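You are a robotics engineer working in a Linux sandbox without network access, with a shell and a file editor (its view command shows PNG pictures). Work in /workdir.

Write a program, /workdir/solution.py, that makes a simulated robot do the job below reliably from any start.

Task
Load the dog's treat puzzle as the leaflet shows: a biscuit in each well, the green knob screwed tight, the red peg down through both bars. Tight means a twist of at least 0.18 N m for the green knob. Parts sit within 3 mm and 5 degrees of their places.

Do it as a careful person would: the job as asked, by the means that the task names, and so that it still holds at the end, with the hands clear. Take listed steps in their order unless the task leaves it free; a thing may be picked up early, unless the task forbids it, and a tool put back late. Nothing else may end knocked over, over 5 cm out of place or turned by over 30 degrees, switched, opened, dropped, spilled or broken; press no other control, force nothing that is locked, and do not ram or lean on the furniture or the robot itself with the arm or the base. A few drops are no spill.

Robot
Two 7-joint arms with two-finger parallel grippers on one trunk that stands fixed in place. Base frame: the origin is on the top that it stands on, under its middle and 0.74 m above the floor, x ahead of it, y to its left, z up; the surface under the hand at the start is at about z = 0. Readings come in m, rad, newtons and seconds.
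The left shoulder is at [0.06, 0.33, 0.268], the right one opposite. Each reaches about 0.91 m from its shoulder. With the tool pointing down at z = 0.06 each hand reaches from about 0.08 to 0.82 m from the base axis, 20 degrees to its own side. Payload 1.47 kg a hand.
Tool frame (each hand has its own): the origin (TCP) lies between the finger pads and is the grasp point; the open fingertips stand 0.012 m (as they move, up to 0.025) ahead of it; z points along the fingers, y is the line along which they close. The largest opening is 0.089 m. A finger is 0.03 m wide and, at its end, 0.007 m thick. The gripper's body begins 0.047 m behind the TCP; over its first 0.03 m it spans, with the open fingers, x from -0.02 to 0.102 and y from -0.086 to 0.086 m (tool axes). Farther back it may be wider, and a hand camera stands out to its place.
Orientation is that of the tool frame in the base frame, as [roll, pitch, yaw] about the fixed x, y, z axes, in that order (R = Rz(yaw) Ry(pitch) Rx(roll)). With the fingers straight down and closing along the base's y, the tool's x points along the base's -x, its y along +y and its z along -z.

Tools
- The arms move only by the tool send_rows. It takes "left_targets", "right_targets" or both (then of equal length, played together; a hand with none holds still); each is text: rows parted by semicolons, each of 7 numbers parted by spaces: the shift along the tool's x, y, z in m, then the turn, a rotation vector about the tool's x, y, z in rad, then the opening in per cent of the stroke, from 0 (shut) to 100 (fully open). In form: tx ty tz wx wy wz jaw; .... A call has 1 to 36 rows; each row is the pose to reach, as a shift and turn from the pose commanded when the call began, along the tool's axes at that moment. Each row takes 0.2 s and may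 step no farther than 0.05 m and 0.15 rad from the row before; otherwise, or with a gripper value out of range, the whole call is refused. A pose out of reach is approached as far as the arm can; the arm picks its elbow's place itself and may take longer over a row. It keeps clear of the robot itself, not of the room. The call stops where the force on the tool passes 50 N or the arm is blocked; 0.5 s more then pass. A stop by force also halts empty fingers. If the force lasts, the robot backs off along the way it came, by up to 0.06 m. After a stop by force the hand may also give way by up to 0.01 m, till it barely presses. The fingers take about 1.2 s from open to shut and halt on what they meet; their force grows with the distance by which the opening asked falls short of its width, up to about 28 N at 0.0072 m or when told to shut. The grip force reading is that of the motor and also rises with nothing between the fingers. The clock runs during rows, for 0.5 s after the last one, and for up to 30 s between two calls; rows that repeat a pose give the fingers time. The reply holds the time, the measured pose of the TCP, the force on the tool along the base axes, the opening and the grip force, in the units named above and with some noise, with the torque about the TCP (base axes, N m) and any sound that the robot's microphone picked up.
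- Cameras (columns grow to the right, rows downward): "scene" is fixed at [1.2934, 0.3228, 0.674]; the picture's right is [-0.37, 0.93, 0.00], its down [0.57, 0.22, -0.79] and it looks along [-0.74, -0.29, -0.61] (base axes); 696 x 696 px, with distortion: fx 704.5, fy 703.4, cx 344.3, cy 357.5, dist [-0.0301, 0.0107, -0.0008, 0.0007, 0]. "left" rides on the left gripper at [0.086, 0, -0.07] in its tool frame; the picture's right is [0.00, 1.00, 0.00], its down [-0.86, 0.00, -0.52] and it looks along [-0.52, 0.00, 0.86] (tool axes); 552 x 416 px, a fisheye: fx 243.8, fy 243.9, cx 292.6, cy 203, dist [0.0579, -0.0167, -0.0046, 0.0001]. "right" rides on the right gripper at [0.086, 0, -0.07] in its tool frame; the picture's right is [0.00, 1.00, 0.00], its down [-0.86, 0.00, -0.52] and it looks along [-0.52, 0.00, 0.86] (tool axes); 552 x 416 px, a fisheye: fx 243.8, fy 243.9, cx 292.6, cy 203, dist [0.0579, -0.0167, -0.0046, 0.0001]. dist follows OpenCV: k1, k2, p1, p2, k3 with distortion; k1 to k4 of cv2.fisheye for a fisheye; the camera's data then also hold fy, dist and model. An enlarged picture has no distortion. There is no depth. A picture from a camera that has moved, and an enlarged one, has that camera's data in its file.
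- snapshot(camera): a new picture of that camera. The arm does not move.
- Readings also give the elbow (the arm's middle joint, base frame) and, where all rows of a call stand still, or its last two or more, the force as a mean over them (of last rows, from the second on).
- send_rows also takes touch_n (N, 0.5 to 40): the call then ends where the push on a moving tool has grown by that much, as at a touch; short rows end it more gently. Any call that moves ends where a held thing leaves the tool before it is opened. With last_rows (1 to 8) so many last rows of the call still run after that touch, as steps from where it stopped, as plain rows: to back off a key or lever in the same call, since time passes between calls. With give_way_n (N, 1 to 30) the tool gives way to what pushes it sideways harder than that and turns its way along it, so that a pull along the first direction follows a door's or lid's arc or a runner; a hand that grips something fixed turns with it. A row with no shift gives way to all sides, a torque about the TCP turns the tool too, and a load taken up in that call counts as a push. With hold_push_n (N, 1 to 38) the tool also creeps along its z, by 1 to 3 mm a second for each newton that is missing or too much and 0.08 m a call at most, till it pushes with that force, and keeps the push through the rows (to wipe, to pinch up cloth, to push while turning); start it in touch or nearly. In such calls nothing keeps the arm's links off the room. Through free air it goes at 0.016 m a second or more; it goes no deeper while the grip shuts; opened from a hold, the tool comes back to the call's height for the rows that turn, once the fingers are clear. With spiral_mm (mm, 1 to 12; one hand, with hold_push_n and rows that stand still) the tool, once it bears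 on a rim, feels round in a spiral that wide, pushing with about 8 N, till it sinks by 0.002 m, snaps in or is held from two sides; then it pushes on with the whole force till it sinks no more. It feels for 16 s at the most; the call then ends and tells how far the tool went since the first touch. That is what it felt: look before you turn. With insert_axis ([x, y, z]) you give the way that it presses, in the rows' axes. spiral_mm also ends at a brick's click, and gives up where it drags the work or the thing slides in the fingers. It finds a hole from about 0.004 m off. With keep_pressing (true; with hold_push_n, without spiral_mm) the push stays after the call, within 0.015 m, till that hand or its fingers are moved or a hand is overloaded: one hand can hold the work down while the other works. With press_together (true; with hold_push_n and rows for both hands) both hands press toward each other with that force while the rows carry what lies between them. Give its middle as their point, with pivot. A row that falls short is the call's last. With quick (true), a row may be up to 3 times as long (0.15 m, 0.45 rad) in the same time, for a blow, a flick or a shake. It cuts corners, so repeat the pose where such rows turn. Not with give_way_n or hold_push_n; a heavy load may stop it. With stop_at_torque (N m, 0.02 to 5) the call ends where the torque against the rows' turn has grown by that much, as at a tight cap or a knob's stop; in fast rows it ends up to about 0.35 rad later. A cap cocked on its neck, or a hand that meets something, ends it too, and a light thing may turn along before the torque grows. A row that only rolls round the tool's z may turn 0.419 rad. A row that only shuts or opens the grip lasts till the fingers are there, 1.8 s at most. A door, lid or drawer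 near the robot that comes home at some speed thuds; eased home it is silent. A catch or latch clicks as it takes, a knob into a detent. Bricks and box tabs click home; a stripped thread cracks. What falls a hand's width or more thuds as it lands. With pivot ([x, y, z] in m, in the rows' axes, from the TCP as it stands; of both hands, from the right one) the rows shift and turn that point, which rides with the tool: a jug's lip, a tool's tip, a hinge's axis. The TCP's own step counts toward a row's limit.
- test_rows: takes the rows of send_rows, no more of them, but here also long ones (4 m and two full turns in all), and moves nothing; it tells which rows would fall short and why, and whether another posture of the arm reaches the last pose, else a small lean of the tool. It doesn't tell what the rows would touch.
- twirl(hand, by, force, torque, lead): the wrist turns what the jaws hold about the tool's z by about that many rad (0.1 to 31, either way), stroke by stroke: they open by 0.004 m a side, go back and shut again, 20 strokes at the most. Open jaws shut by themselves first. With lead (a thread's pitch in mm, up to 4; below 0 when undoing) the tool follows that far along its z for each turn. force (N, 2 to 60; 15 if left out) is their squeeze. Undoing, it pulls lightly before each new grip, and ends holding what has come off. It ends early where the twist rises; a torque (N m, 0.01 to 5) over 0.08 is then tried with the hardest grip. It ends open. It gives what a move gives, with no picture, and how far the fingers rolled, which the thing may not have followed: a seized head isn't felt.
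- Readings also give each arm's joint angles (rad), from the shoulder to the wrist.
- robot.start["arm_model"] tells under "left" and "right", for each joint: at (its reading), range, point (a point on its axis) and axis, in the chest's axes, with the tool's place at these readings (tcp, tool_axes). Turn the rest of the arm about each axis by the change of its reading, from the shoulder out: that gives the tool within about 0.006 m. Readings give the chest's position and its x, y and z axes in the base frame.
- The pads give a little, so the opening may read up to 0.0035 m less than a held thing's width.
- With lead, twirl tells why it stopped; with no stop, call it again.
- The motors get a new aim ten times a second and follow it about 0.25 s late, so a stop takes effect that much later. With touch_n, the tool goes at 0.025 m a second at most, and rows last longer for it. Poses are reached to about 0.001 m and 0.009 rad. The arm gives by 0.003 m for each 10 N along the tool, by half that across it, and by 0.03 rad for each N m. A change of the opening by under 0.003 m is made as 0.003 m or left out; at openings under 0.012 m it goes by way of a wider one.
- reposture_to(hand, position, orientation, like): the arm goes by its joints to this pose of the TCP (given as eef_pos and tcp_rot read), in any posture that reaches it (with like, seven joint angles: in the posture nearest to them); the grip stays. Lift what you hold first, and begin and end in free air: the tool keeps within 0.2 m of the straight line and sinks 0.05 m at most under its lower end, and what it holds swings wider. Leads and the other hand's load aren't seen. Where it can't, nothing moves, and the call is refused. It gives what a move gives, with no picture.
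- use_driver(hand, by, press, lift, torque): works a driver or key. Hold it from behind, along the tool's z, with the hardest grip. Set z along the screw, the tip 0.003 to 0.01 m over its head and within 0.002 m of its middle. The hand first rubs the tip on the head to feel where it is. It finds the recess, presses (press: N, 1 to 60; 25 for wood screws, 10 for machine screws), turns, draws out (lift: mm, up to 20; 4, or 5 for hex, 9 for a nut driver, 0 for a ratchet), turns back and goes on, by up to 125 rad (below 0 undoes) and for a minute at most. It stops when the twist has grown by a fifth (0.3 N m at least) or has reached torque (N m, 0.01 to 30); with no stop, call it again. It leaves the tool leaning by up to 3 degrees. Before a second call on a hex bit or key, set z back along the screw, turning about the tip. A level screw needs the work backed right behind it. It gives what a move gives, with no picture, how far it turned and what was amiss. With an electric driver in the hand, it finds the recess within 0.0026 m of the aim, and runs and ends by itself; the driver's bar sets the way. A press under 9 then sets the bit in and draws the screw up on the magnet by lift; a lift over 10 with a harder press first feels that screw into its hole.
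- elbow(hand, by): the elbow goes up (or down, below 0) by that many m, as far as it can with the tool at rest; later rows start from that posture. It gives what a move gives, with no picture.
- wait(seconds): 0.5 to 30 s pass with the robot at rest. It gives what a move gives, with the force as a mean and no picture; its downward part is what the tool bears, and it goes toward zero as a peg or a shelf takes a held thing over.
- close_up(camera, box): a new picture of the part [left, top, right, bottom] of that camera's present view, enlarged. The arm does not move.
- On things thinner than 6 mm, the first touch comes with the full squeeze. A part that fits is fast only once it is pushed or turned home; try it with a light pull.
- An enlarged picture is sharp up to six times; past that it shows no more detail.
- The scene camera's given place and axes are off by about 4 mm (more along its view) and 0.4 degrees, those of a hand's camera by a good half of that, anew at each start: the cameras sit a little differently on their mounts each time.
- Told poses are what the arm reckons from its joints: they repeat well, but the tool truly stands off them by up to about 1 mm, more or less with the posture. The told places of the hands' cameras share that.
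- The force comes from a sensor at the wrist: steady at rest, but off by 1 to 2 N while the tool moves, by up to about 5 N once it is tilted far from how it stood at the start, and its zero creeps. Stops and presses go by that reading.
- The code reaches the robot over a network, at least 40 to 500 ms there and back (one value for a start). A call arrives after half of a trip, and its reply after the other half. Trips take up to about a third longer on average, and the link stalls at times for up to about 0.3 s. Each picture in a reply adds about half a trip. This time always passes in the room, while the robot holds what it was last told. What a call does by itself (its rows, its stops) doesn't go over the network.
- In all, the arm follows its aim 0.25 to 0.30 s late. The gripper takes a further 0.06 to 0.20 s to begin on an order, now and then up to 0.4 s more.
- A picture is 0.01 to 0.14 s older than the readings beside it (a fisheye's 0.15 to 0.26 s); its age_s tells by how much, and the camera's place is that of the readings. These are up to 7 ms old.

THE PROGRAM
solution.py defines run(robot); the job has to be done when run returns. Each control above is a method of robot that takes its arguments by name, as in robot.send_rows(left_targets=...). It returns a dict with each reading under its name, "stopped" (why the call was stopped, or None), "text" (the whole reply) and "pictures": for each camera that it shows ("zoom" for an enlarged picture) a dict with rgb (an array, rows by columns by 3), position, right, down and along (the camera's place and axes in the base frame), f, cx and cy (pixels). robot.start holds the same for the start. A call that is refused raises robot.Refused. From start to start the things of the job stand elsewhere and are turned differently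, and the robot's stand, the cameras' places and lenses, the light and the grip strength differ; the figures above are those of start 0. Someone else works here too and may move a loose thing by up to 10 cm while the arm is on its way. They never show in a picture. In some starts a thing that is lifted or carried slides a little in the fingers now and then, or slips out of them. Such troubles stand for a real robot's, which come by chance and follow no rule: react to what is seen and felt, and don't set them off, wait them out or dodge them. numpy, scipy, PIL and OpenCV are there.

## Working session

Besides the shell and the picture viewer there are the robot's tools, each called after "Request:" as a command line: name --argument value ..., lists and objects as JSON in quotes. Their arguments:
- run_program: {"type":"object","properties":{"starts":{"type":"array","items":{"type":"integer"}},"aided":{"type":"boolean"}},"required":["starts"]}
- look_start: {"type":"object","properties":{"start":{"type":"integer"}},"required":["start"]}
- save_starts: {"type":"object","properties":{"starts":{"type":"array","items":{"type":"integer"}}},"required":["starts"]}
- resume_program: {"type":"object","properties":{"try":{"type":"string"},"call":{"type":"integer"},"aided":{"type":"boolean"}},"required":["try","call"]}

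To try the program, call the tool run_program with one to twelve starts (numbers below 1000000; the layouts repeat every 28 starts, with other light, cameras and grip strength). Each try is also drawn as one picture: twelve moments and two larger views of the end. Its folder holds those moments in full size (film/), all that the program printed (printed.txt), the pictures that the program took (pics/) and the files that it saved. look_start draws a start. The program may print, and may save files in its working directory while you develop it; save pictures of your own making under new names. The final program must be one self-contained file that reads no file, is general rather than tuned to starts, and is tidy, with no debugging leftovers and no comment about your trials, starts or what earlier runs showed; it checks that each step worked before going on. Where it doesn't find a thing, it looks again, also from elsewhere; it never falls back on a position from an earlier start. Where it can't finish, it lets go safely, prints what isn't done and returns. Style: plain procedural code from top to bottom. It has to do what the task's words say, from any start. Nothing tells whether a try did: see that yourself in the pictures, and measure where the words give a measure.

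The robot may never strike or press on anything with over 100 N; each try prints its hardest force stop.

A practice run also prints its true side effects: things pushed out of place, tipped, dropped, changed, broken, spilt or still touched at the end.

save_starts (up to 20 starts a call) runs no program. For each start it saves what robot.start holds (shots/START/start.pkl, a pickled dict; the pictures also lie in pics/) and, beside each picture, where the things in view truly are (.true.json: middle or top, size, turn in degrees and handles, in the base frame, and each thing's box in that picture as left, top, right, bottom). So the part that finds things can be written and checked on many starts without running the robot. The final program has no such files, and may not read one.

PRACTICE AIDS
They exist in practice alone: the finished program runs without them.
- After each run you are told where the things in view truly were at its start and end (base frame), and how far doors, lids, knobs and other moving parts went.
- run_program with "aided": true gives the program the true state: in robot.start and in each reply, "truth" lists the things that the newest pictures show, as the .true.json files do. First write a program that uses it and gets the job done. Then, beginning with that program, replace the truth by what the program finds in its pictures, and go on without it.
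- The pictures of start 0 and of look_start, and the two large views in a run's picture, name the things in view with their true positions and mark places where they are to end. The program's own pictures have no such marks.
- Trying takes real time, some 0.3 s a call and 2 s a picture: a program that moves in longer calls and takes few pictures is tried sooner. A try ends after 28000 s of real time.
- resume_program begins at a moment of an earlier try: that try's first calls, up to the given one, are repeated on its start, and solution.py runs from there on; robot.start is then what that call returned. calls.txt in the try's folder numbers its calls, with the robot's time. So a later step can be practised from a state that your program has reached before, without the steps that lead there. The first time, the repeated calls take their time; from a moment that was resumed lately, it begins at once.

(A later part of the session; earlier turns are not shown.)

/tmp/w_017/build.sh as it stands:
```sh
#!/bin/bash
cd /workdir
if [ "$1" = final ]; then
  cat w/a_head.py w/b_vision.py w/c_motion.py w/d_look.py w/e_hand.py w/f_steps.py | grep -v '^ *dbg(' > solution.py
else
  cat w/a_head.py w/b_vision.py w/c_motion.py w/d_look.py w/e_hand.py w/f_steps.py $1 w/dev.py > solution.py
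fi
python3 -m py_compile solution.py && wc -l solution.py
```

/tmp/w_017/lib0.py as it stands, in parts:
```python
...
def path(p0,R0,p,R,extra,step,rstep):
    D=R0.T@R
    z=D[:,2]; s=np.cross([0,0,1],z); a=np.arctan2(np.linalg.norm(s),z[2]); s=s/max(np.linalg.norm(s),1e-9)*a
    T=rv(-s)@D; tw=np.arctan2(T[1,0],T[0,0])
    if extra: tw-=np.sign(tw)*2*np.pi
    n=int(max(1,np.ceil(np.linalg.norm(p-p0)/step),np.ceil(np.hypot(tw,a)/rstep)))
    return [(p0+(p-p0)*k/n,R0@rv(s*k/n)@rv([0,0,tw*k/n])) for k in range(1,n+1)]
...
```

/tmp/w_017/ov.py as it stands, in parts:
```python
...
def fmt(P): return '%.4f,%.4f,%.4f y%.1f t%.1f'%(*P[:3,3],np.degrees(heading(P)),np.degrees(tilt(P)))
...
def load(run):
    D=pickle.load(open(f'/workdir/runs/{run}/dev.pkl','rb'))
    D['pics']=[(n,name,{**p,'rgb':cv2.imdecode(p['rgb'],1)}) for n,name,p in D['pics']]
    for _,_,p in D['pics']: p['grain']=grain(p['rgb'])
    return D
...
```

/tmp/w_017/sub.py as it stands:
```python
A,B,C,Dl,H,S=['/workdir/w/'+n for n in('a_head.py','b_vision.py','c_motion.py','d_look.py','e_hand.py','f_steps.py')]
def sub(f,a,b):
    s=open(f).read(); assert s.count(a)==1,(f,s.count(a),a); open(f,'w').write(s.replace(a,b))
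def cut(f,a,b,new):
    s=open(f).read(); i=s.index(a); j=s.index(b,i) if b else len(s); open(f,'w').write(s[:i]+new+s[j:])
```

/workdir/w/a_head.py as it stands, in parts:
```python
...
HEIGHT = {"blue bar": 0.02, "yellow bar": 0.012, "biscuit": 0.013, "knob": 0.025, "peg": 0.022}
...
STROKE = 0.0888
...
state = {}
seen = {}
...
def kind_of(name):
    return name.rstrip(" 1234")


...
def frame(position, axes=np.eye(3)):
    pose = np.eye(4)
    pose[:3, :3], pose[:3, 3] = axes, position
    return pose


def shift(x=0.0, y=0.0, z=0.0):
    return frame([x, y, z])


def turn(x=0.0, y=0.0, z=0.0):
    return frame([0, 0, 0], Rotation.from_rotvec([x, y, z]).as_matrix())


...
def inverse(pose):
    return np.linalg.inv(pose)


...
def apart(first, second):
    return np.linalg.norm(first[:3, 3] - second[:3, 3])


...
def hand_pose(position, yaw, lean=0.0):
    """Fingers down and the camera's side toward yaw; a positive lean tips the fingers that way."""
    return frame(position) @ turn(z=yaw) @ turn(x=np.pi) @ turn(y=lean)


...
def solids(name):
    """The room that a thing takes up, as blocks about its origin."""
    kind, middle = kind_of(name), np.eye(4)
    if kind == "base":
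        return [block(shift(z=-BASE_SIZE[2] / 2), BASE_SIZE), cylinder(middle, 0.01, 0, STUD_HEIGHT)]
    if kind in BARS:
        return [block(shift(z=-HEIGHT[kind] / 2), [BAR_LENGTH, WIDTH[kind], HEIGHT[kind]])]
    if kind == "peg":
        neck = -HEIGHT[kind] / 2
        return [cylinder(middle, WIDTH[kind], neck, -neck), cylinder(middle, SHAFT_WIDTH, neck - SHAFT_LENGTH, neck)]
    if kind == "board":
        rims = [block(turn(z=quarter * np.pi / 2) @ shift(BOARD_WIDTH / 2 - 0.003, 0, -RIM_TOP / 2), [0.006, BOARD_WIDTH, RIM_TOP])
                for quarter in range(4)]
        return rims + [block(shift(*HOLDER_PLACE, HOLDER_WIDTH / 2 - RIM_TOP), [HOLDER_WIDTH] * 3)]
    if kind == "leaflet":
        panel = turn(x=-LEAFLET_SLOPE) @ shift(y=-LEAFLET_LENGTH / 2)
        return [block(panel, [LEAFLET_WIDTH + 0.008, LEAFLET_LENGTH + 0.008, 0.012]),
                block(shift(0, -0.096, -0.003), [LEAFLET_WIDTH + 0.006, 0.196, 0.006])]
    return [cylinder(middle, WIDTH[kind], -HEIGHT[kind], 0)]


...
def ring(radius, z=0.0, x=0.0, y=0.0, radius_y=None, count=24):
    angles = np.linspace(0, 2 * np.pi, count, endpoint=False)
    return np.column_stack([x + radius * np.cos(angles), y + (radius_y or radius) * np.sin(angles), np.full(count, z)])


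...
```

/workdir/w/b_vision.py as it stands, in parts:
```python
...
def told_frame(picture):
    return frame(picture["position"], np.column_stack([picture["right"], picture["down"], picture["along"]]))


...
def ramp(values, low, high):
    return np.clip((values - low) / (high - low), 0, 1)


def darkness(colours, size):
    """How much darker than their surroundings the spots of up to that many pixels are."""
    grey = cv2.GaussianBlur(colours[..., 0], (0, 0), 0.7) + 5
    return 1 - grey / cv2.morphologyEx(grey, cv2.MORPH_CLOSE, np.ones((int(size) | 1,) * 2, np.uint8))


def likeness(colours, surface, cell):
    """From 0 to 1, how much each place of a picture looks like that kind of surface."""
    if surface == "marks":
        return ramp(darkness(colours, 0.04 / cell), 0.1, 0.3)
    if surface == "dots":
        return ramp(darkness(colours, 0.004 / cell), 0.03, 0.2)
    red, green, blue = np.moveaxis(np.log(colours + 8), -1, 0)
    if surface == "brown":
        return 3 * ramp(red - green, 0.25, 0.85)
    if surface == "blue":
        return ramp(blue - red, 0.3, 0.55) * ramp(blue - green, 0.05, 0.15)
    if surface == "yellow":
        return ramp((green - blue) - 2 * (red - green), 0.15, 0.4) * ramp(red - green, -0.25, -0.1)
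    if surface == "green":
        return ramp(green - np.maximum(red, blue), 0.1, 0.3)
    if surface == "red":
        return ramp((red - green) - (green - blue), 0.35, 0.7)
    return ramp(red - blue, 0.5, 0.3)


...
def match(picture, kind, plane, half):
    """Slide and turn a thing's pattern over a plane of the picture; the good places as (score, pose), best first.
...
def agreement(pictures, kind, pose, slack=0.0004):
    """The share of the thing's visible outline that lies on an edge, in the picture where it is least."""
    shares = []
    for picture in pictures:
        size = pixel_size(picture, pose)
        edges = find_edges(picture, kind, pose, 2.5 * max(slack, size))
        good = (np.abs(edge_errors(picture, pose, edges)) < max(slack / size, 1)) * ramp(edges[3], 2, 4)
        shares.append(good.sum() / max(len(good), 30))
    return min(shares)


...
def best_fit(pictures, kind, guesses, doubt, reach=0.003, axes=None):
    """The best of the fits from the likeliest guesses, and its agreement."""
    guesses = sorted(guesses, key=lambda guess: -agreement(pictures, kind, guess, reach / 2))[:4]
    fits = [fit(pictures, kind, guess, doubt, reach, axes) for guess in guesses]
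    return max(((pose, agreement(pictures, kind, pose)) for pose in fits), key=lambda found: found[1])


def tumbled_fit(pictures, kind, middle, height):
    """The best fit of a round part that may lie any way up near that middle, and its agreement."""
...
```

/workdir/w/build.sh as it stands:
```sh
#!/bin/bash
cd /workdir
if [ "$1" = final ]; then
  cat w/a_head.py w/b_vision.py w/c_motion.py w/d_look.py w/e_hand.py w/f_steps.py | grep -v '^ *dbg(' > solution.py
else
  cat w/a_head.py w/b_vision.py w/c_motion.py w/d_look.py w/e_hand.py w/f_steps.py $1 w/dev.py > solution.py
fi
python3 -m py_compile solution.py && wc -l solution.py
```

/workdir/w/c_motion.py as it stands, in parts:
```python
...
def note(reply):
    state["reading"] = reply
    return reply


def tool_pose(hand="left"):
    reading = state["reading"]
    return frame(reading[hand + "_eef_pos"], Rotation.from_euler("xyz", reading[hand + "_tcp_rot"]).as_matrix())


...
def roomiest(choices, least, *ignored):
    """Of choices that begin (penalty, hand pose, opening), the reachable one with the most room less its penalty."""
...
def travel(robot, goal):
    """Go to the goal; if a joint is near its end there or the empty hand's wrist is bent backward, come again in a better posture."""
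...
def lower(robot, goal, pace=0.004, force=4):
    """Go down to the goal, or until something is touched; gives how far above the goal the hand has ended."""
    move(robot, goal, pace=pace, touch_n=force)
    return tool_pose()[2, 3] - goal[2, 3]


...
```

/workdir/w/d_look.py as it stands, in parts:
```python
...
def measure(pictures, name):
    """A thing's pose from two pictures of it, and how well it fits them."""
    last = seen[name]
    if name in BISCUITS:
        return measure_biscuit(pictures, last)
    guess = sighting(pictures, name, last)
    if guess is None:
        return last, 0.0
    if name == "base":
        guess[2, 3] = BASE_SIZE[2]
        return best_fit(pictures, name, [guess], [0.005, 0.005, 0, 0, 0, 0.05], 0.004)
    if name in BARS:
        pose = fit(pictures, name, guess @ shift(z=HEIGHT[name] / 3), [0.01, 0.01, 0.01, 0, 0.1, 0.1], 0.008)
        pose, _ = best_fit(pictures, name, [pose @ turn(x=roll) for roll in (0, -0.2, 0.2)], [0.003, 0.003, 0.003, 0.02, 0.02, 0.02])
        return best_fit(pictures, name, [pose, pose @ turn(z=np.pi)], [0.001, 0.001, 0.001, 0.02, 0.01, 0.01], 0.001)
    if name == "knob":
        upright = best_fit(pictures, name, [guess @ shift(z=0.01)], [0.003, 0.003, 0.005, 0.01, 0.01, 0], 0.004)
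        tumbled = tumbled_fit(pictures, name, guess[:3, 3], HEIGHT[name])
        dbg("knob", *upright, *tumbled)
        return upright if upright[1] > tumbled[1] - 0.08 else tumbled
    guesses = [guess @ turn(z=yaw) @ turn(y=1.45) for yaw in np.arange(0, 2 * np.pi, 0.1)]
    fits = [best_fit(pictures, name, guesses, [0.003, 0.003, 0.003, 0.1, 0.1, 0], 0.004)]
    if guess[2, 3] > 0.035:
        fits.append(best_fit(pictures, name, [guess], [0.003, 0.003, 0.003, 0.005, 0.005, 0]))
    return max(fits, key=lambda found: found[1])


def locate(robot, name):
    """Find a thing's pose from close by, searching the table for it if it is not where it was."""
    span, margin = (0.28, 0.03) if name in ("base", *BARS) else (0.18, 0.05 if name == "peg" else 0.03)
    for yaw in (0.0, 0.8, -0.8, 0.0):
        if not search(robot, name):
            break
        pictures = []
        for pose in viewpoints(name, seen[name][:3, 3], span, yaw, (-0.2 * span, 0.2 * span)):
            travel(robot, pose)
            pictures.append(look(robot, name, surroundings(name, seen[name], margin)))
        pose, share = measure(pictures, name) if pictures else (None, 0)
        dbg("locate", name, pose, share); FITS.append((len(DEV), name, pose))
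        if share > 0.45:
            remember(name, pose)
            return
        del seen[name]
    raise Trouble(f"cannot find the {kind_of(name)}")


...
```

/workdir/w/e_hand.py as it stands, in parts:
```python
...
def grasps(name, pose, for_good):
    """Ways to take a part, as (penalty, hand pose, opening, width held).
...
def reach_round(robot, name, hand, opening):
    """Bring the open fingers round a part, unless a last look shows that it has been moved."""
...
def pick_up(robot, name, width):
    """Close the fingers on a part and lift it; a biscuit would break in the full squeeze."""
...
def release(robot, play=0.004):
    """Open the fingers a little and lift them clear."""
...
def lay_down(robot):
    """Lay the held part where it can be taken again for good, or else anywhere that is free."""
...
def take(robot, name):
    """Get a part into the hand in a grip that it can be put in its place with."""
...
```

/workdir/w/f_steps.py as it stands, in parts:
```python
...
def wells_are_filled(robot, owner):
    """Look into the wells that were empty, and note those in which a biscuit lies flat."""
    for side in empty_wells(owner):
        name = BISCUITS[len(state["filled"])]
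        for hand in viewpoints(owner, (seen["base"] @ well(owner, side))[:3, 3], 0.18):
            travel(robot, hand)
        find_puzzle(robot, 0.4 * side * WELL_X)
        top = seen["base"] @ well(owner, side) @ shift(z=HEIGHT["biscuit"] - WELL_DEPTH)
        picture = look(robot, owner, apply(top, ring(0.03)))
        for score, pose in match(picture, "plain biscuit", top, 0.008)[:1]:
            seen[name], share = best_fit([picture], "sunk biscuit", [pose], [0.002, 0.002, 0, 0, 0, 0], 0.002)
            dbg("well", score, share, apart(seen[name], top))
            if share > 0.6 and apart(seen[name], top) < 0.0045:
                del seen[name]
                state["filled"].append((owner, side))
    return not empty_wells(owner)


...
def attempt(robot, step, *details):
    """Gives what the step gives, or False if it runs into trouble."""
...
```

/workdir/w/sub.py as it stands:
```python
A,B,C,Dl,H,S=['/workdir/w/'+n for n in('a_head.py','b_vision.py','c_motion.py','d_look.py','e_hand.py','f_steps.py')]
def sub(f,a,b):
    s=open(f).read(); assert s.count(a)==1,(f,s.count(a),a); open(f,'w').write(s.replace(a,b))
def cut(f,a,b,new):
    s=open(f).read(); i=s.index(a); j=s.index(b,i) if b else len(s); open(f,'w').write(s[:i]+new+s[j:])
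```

View /workdir/w/m.png

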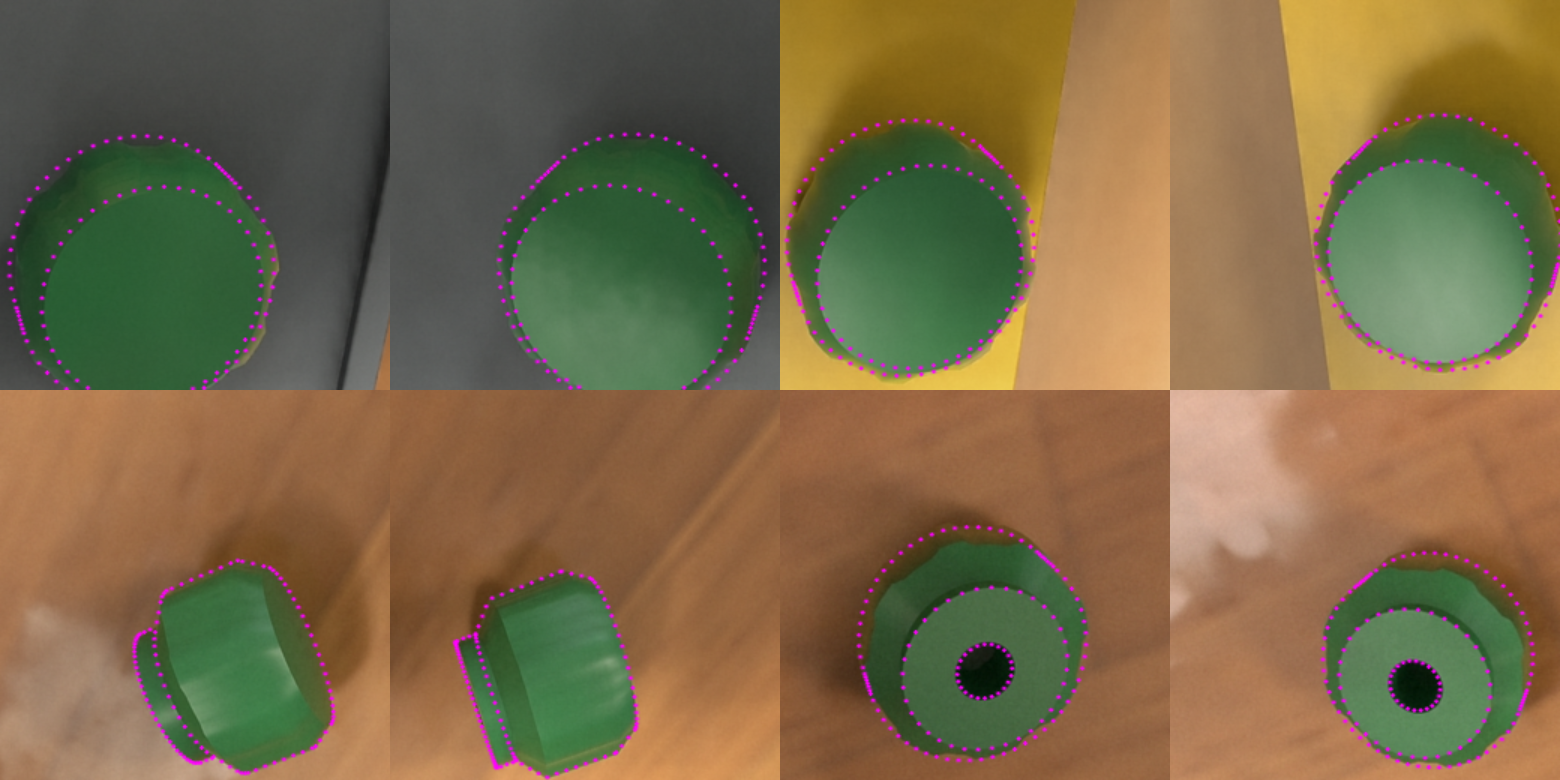

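```bash
cd /workdir/w; cat > /tmp/e.py <<'E'
import sys; sys.path.insert(0,'/workdir/w')
from sub import *
sub(A,'''    if kind == "peg":
        return [ring(0.0115)]''','''    if kind == "thread hole":
        return [ring(0.004)], "hole", 0.0005, 0.0015, 0.01
    if kind == "peg":
        return [ring(0.0115)]''')
sub(B,'''    red, green, blue = np.moveaxis''','''    if surface == "hole":
        return ramp(darkness(colours[..., 1:], 0.012 / cell), 0.25, 0.6)
    red, green, blue = np.moveaxis''')
sub(B,'''    """The share of the thing's visible outline that lies on an edge, in the picture where it is least."""
    shares = []
''','''    """The share of the thing's visible outline that lies on an edge, in the picture where it is least; the knob is fluted."""
    shares, slack = [], max(slack, 0.0008) if kind == "knob" else slack
''')
cut(Dl,'''        upright = best_fit(pictures, name, [guess @ shift(z=0.01)]''','''    guesses = [guess @ turn(z=yaw) @ turn(y=1.45)''','''        pose, share = best_fit(pictures, name, [guess @ shift(z=0.01)], [0.003, 0.003, 0.005, 0.01, 0.01, 0], 0.004)
        dbg("knob", pose, share, [[s for s, _ in match(picture, "thread hole", pose, 0.01)] for picture in pictures])
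        if all(match(picture, "thread hole", pose, 0.008) for picture in pictures):
            return best_fit(pictures, name, [guess @ shift(z=-0.016) @ turn(x=np.pi)], [0.003, 0.003, 0.005, 0.03, 0.03, 0], 0.004)
        return (pose, share) if share > 0.7 else max((pose, share), tumbled_fit(pictures, name, guess[:3, 3], HEIGHT[name]), key=lambda found: found[1])
''')
cut(S,'''        for score, pose in match(picture, "plain biscuit", top''','''                del seen[name]''','''        for score, pose in match(picture, "plain biscuit", top, 0.008)[:1]:
            guesses = [pose @ frame(offset) for offset in ring(0.001, count=6)]
            seen[name], share = best_fit([picture], "sunk biscuit", guesses, [0.002, 0.002, 0, 0, 0, 0], 0.001)
            dots = [score for score, _ in match(picture, "biscuit", seen[name], 0.003)]
            dbg("well", score, share, dots, apart(seen[name], top))
            if max([share, *dots]) > 0.6 and apart(seen[name], top) < 0.0045:
''')
E
python3 /tmp/e.py; cat > /tmp/k.py <<'E'
import sys,re,glob; sys.argv=['x']; exec(open('/workdir/w/ov.py').read().split("if __name__")[0])
def dbg(*a):
    if a[0]=='knob': print('   ',fmt(a[1]),round(a[2],2),np.round(sum(a[3],[]),2),end=' -> ')
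for d in sorted(glob.glob('/workdir/runs/019*')):
    run=d.split('/')[-1]; D=load(run)
    for l in open(d+'/log.txt'):
        m=re.match(r'\[(\d+)\] locate knob',l)
        if m:
            n=int(m[1]); P=[q for k,nm,q in D['pics'] if k<=n and nm=='knob'][-2:]; st,sn,_=pickle.loads(D['snap'][n-1]); seen.update(sn)
            pose,s=measure(P,'knob'); print(round(s,2))
for run,lo,hi,c in (('021_start16',52,66,(0.742,0.213)),('021_start11',57,70,(.65,.218)),('021_start18',55,68,(.668,.221)),('021_start19',55,68,(.668,.221))):
    D=load(run); PP=[p for n,name,p in D['pics'] if 'knob' in name and lo<n<hi][:4]
    for p in PP: p['cover']=p['screens']=p['cover'][:13]
    seen['knob']=shift(*c,0.025)
    for P in (PP[:2],PP[2:]):
        pose,s=measure(P,'knob'); print(fmt(pose),round(pose[2,2]),round(s,2))
E
python3 /tmp/k.py
cat > x7.py <<'E'
def run(robot):
    note(robot.start)
    lens = robot.start["pictures"]["left"]
    seen.clear()
    state.update(aim=tool_pose(), opening=STROKE, held=None, grip=np.eye(4), filled=[], mounted=[], missed=[], tight=False,
                 peg_tried=False, lens=lens, mount=inverse(tool_pose()) @ told_frame(lens), correction=np.eye(4))
    attempt(robot, survey)
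    import random
    rnd = random.Random(int(seen["base"][0, 3] * 1e7))
    def truth(name):
        r = robot.snapshot(camera="left")
        dbg("TRUTH", name, [(t["centre"], t.get("tilt")) for t in r["truth"] if kind_of(name) in t["name"] and "board" not in t["name"]])
    def tip(robot, name, x, y, lean, z):
        locate(robot, name)
        way = roomiest([w for w in grasps(name, seen[name], False) if w[1][2, 0] < -0.5], 0.0003, name)
        reach_round(robot, name, *way[1:3]); pick_up(robot, name, way[3])
        hand = hand_pose([x, y, z], rnd.uniform(-0.3, 0.3), lean)
        travel(robot, shift(z=0.04) @ hand)
        lower(robot, hand, 0.003, 2.5)
        release(robot, 0.008)
        seen.pop(name)
        travel(robot, hand_pose([x, y, 0.2], 0))
        truth(name)
    def again(robot, name):
        take(robot, name); dbg("GOT", name); lay_down(robot); truth(name)
    for name, x, y in (("knob", 0.68, 0.22), ("biscuit 1", 0.68, 0.24)):
        high = rnd.random() < 0.5
        attempt(robot, tip, name, x, y, *((1.65, 0.075) if high else (1.0, 0.02)))
        attempt(robot, again, name) or state.get("x")
E
./build.sh w/x7.py
```

```text
    0.3090,-0.0447,0.0318 y-0.3 t0.9 0.87 [] -> 0.87
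    0.5690,0.0200,0.0957 y-0.3 t1.1 0.91 [] -> 0.91
    0.3089,-0.0440,0.0316 y-0.3 t1.1 0.88 [] -> 0.88
    0.5693,0.0199,0.0951 y-0.3 t1.5 0.88 [] -> 0.88
    0.3458,-0.0396,0.0314 y-0.3 t0.6 0.81 [] -> 0.81
    0.5705,0.0203,0.0952 y-0.3 t0.2 0.82 [] -> 0.82
    0.3458,-0.0408,0.0315 y-0.3 t0.2 0.82 [] -> 0.82
    0.5843,-0.0060,0.0948 y-0.3 t0.5 0.86 [] -> 0.86
    0.3600,-0.0309,0.0314 y-0.3 t0.3 0.91 [] -> 0.91
    0.5763,0.0037,0.0950 y-0.3 t0.9 0.88 [] -> 0.88
    0.3457,-0.0402,0.0314 y-0.3 t0.4 0.86 [] -> 0.86
    0.5723,0.0023,0.0954 y-0.3 t1.5 0.91 [] -> 0.91
    0.7434,0.2120,0.0292 y-0.3 t6.8 0.53 [] -> 0.7525,0.2046,0.0175 y143.6 t89.1 0 0.93
    0.7429,0.2112,0.0280 y-0.3 t1.6 0.45 [] -> 0.7526,0.2046,0.0176 y143.9 t90.0 0 0.87
    0.6490,0.2178,0.0215 y-0.2 t6.4 0.73 [0.93 0.93] -> 0.6499,0.2175,-0.0001 y-0.3 t1.3 -1 0.83
    0.6502,0.2162,0.0222 y-0.2 t11.3 0.79 [0.91 0.92] -> 0.6501,0.2184,0.0006 y-0.3 t0.7 -1 0.81
    0.6654,0.2213,0.0221 y-0.3 t9.9 0.77 [0.92 0.92] -> 0.6673,0.2210,0.0001 y-0.3 t1.3 -1 0.83
    0.6677,0.2195,0.0220 y-0.3 t10.3 0.68 [0.92 0.93] -> 0.6674,0.2209,0.0000 y-0.3 t1.3 -1 0.8
    0.6678,0.2206,0.0228 y-0.3 t7.3 0.72 [0.93 0.93] -> 0.6685,0.2209,0.0002 y-0.3 t1.2 -1 0.79
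    0.6689,0.2191,0.0222 y-0.2 t10.6 0.74 [0.92 0.92] -> 0.6686,0.2210,0.0006 y-0.3 t0.7 -1 0.86
1396 solution.py
```

Request:
run_program --starts '[20,22,23,24,27,13]' --aided true

```text
start 20: the program ran to its end; ended at 759 s after 377 calls; force stops 0; side effects: none; picture: runs/022_start20/film.png
truly, at the start (base frame, m): treat puzzle base middle [0.577, 0.003, 0.042], turned -179.0 degrees; blue bar middle [0.855, 0.065, 0.024], turned 180.0 degrees; yellow bar middle [0.855, -0.025, 0.02], turned 180.0 degrees; dog biscuit middle [0.639, 0.137, 0.007], turned -54.0 degrees; dog biscuit middle [0.357, -0.101, 0.007], turned 59.0 degrees; dog biscuit middle [0.139, 0.007, 0.007], turned -125.0 degrees; dog biscuit middle [0.37, 0.02, 0.013], turned 180.0 degrees; red peg middle [0.294, -0.047, 0.014], turned 32.0 degrees; green knob middle [0.345, -0.04, 0.019], turned 180.0 degrees; treat puzzle leaflet middle [0.551, -0.247, 0.133], turned 179.0 degrees; coffee maker water tank middle [0.552, -0.49, 0.277], turned 90.0 degrees; biscuit board middle [0.31, 0.02, 0.014], turned 180.0 degrees; capsule coffee maker cord middle [0.44, -0.543, 0.189]; capsule coffee maker middle [0.65, -0.49, 0.285], turned 90.0 degrees
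truly, at the end (base frame, m): 
Trouble: the fingers cannot get at the knob
Trouble: the arm stopped: stopped in row 16 (left hand): the held thing left the tool; the commanded pose is now the measured one
Trouble: the fingers cannot get at the biscuit

start 22: the program ran to its end; ended at 467 s after 282 calls; force stops 0; side effects: none; picture: runs/022_start22/film.png
truly, at the start (base frame, m): treat puzzle base middle [0.589, -0.002, 0.042], turned 179.0 degrees; blue bar middle [0.86, 0.057, 0.024], turned 176.0 degrees; yellow bar middle [0.854, -0.033, 0.02], turned 176.0 degrees; dog biscuit middle [0.37, 0.08, 0.013], turned 180.0 degrees; dog biscuit middle [0.169, -0.118, 0.007], turned -55.0 degrees; dog biscuit middle [0.237, 0.046, 0.013], turned 113.0 degrees; dog biscuit middle [0.37, 0.02, 0.013], turned 180.0 degrees; red peg middle [0.298, -0.01, 0.014], turned 78.0 degrees; green knob middle [0.345, -0.04, 0.019], turned 180.0 degrees; treat puzzle leaflet middle [0.571, -0.258, 0.133], turned 176.0 degrees; biscuit board middle [0.31, 0.02, 0.014], turned 180.0 degrees; coffee maker water tank middle [0.552, -0.49, 0.277], turned 90.0 degrees; coffee maker brew button middle [0.625, -0.46, 0.372], slid to -0.0 (shut 0.0, open 0.003); capsule coffee maker cord middle [0.44, -0.543, 0.189]; capsule coffee maker plug middle [0.406, -0.58, 0.275], turned 90.0 degrees; coffee maker power button middle [0.625, -0.52, 0.372], slid to -0.0 (shut 0.0, open 0.003)
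truly, at the end (base frame, m): treat puzzle base middle [0.589, -0.002, 0.042], turned 179.0 degrees; blue bar middle [0.86, 0.057, 0.024], turned 176.0 degrees; yellow bar middle [0.854, -0.033, 0.02], turned 176.0 degrees; dog biscuit middle [0.702, 0.246, 0.012], turned 71.0 degrees; dog biscuit middle [0.169, -0.118, 0.007], turned -55.0 degrees; dog biscuit middle [0.237, 0.046, 0.013], turned 113.0 degrees; dog biscuit middle [0.37, 0.02, 0.013], turned 180.0 degrees; red peg middle [0.296, -0.016, 0.014], turned 80.0 degrees; green knob middle [0.551, 0.241, 0.013], turned -134.0 degrees; bar board middle [0.857, 0.012, 0.007], turned 176.0 degrees; treat puzzle leaflet middle [0.571, -0.258, 0.133], turned 176.0 degrees; capsule coffee maker plug middle [0.406, -0.58, 0.275], turned 90.0 degrees; biscuit board middle [0.31, 0.02, 0.014], turned 180.0 degrees; capsule coffee maker cord middle [0.44, -0.543, 0.189]
truly, parts that move: coffee maker brew button slides from 0 (shut) to 3 (open) mm: -0 at the start, -0 to -0 on the way, -0 at the end; coffee maker power button slides from 0 (shut) to 3 (open) mm: -0 at the start, -0 to -0 on the way, -0 at the end
Trouble: the fingers miss the biscuit

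start 23: the program ran to its end; ended at 279 s after 167 calls; force stops 0; side effects: none; picture: runs/022_start23/film.png
truly, at the start (base frame, m): treat puzzle base middle [0.581, 0.006, 0.042], turned 178.0 degrees; blue bar middle [0.859, 0.068, 0.024], turned 178.0 degrees; yellow bar middle [0.828, -0.035, 0.02], turned -7.0 degrees; dog biscuit middle [0.286, -0.197, 0.007], turned -40.0 degrees; dog biscuit middle [0.144, -0.137, 0.007], turned 156.0 degrees; dog biscuit middle [0.358, -0.181, 0.007], turned -156.0 degrees; dog biscuit middle [0.37, 0.02, 0.013], turned 180.0 degrees; red peg middle [0.26, -0.035, 0.039], turned 180.0 degrees; green knob middle [0.277, 0.025, 0.019], turned 79.0 degrees; biscuit board middle [0.31, 0.02, 0.014], turned 180.0 degrees; treat puzzle leaflet middle [0.64, -0.255, 0.133], turned -177.0 degrees; coffee maker water tank middle [0.552, -0.49, 0.277], turned 90.0 degrees; coffee maker brew button middle [0.625, -0.46, 0.372], slid to -0.0 (shut 0.0, open 0.003); capsule coffee maker cord middle [0.44, -0.543, 0.189]; capsule coffee maker plug middle [0.406, -0.58, 0.275], turned 90.0 degrees
truly, at the end (base frame, m): treat puzzle base middle [0.581, 0.006, 0.042], turned 178.0 degrees; blue bar middle [0.859, 0.068, 0.024], turned 178.0 degrees; yellow bar middle [0.828, -0.035, 0.02], turned -7.0 degrees; dog biscuit middle [0.286, -0.197, 0.007], turned -40.0 degrees; dog biscuit middle [0.358, -0.181, 0.007], turned -156.0 degrees; dog biscuit middle [0.348, -0.008, 0.013], turned 39.0 degrees; red peg middle [0.26, -0.035, 0.039], turned 180.0 degrees; green knob middle [0.279, 0.062, 0.019], turned -109.0 degrees; biscuit board middle [0.31, 0.02, 0.014], turned 180.0 degrees; capsule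 coffee maker plug middle [0.406, -0.58, 0.275], turned 90.0 degrees; treat puzzle leaflet middle [0.64, -0.255, 0.133], turned -177.0 degrees; capsule coffee maker cord middle [0.44, -0.543, 0.189]
truly, parts that move: coffee maker brew button slides from 0 (shut) to 3 (open) mm: -0 at the start, -0 to -0 on the way, -0 at the end
Trouble: the arm stopped: stopped in row 20 (left hand): the arm was blocked; the commanded pose is now the measured one

start 24: the program ran to its end; ended at 490 s after 261 calls; force stops 0; side effects: none; picture: runs/022_start24/film.png
truly, at the start (base frame, m): treat puzzle base middle [0.575, -0.015, 0.042], turned -177.0 degrees; blue bar middle [0.847, 0.056, 0.024], turned 178.0 degrees; yellow bar middle [0.844, -0.034, 0.02], turned 178.0 degrees; dog biscuit middle [0.154, 0.109, 0.007], turned 58.0 degrees; dog biscuit middle [0.171, -0.046, 0.007], turned 55.0 degrees; dog biscuit middle [0.264, 0.088, 0.013], turned 159.0 degrees; dog biscuit middle [0.37, 0.02, 0.013], turned 180.0 degrees; red peg middle [0.269, -0.067, 0.014], turned -96.0 degrees; green knob middle [0.345, -0.04, 0.019], turned 180.0 degrees; biscuit board middle [0.31, 0.02, 0.014], turned 180.0 degrees; treat puzzle leaflet middle [0.615, -0.271, 0.133], turned -180.0 degrees; coffee maker water tank middle [0.552, -0.49, 0.277], turned 90.0 degrees; capsule coffee maker socket switch middle [0.398, -0.554, 0.309], turned to 9.0 degrees (shut -9.0, open 9.0); coffee maker brew button middle [0.625, -0.46, 0.372], slid to -0.0 (shut 0.0, open 0.003); capsule coffee maker cord middle [0.44, -0.543, 0.189]; capsule coffee maker plug middle [0.406, -0.58, 0.275], turned 90.0 degrees
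truly, at the end (base frame, m): treat puzzle base middle [0.575, -0.015, 0.042], turned -177.0 degrees; blue bar middle [0.847, 0.056, 0.024], turned 178.0 degrees; yellow bar middle [0.844, -0.034, 0.02], turned 178.0 degrees; dog biscuit middle [0.154, 0.109, 0.007], turned 58.0 degrees; dog biscuit middle [0.171, -0.046, 0.007], turned 55.0 degrees; dog biscuit middle [0.264, 0.088, 0.013], turned 159.0 degrees; dog biscuit middle [0.703, 0.235, 0.012], turned 73.0 degrees; red peg middle [0.27, -0.063, 0.014], turned -96.0 degrees; green knob middle [0.55, 0.24, 0.013], turned 119.0 degrees; treat puzzle leaflet middle [0.615, -0.271, 0.133], turned -180.0 degrees; biscuit board middle [0.31, 0.02, 0.014], turned 180.0 degrees; capsule coffee maker socket switch middle [0.398, -0.554, 0.309], turned to 9.0 degrees (shut -9.0, open 9.0); capsule coffee maker plug middle [0.406, -0.58, 0.275], turned 90.0 degrees; capsule coffee maker cord middle [0.44, -0.543, 0.189]; bar board middle [0.845, 0.011, 0.007], turned 178.0 degrees; coffee maker water tank middle [0.552, -0.49, 0.277], turned 90.0 degrees
truly, parts that move: capsule coffee maker socket switch turns from -9 (shut) to 9 (open) degrees: 9 at the start, 9 to 9 on the way, 9 at the end; coffee maker brew button slides from 0 (shut) to 3 (open) mm: -0 at the start, -0 to -0 on the way, -0 at the end
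Trouble: cannot find the biscuit

start 27: the program ran to its end; ended at 524 s after 245 calls; force stops 0; side effects: none; picture: runs/022_start27/film.png
truly, at the start (base frame, m): treat puzzle base middle [0.57, 0.02, 0.042], turned 180.0 degrees; blue bar middle [0.84, 0.068, 0.024], turned -178.0 degrees; yellow bar middle [0.833, -0.063, 0.018], turned 156.0 degrees; dog biscuit middle [0.239, 0.031, 0.013], turned -20.0 degrees; dog biscuit middle [0.133, 0.115, 0.007], turned 73.0 degrees; dog biscuit middle [0.301, -0.127, 0.007], turned -131.0 degrees; dog biscuit middle [0.37, 0.02, 0.013], turned 180.0 degrees; red peg middle [0.281, -0.003, 0.014], turned 31.0 degrees; green knob middle [0.29, -0.062, 0.019], turned -147.0 degrees; treat puzzle leaflet middle [0.564, -0.265, 0.133], turned 179.0 degrees; biscuit board middle [0.31, 0.02, 0.014], turned 180.0 degrees; coffee maker water tank middle [0.552, -0.49, 0.277], turned 90.0 degrees; capsule coffee maker socket switch middle [0.398, -0.554, 0.309], turned to 9.0 degrees (shut -9.0, open 9.0); capsule coffee maker cord middle [0.44, -0.543, 0.189]
truly, at the end (base frame, m): 
truly, parts that move: capsule coffee maker socket switch turns from -9 (shut) to 9 (open) degrees: 9 at the start, 9 to 9 on the way, 9 at the end
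Trouble: the fingers cannot get at the knob
Trouble: it found no way there; nothing moved

start 13: the program ran to its end; ended at 554 s after 252 calls; force stops 0; side effects: none; picture: runs/022_start13/film.png
truly, at the start (base frame, m): treat puzzle base middle [0.579, 0.007, 0.042], turned -178.0 degrees; blue bar middle [0.855, 0.062, 0.024], turned 178.0 degrees; yellow bar middle [0.852, -0.028, 0.02], turned 178.0 degrees; dog biscuit middle [0.67, 0.151, 0.007], turned 142.0 degrees; dog biscuit middle [0.173, -0.047, 0.007], turned -78.0 degrees; dog biscuit middle [0.144, 0.116, 0.007], turned -109.0 degrees; dog biscuit middle [0.37, 0.02, 0.013], turned 180.0 degrees; red peg middle [0.271, 0.025, 0.014], turned 129.0 degrees; green knob middle [0.309, -0.036, 0.019], turned -113.0 degrees; treat puzzle leaflet middle [0.587, -0.262, 0.133], turned 177.0 degrees; coffee maker water tank middle [0.552, -0.49, 0.277], turned 90.0 degrees; capsule coffee maker cord middle [0.44, -0.543, 0.189]; biscuit board middle [0.31, 0.02, 0.014], turned 180.0 degrees; coffee maker brew button middle [0.625, -0.46, 0.372], slid to -0.0 (shut 0.0, open 0.003); capsule coffee maker middle [0.65, -0.49, 0.285], turned 90.0 degrees; coffee maker power button middle [0.625, -0.52, 0.372], slid to -0.0 (shut 0.0, open 0.003)
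truly, at the end (base frame, m): treat puzzle base middle [0.579, 0.007, 0.042], turned -178.0 degrees; blue bar middle [0.855, 0.062, 0.024], turned 178.0 degrees; yellow bar middle [0.852, -0.028, 0.02], turned 178.0 degrees; dog biscuit middle [0.55, 0.24, 0.032], turned 91.0 degrees; dog biscuit middle [0.173, -0.047, 0.007], turned -78.0 degrees; dog biscuit middle [0.144, 0.116, 0.007], turned -109.0 degrees; dog biscuit middle [0.37, 0.02, 0.013], turned 180.0 degrees; red peg middle [0.271, 0.025, 0.014], turned 129.0 degrees; green knob middle [0.556, 0.24, 0.013], turned -117.0 degrees; biscuit board middle [0.31, 0.02, 0.014], turned 180.0 degrees; bar board middle [0.853, 0.017, 0.007], turned 178.0 degrees; capsule coffee maker cord middle [0.44, -0.543, 0.189]
truly, parts that move: coffee maker brew button slides from 0 (shut) to 3 (open) mm: -0 at the start, -0 to -0 on the way, -0 at the end; coffee maker power button slides from 0 (shut) to 3 (open) mm: -0 at the start, -0 to -0 on the way, -0 at the end
Trouble: the fingers cannot get at the knob
Trouble: the arm stopped: stopped in row 19 (left hand): the arm was blocked; the commanded pose is now the measured one
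```

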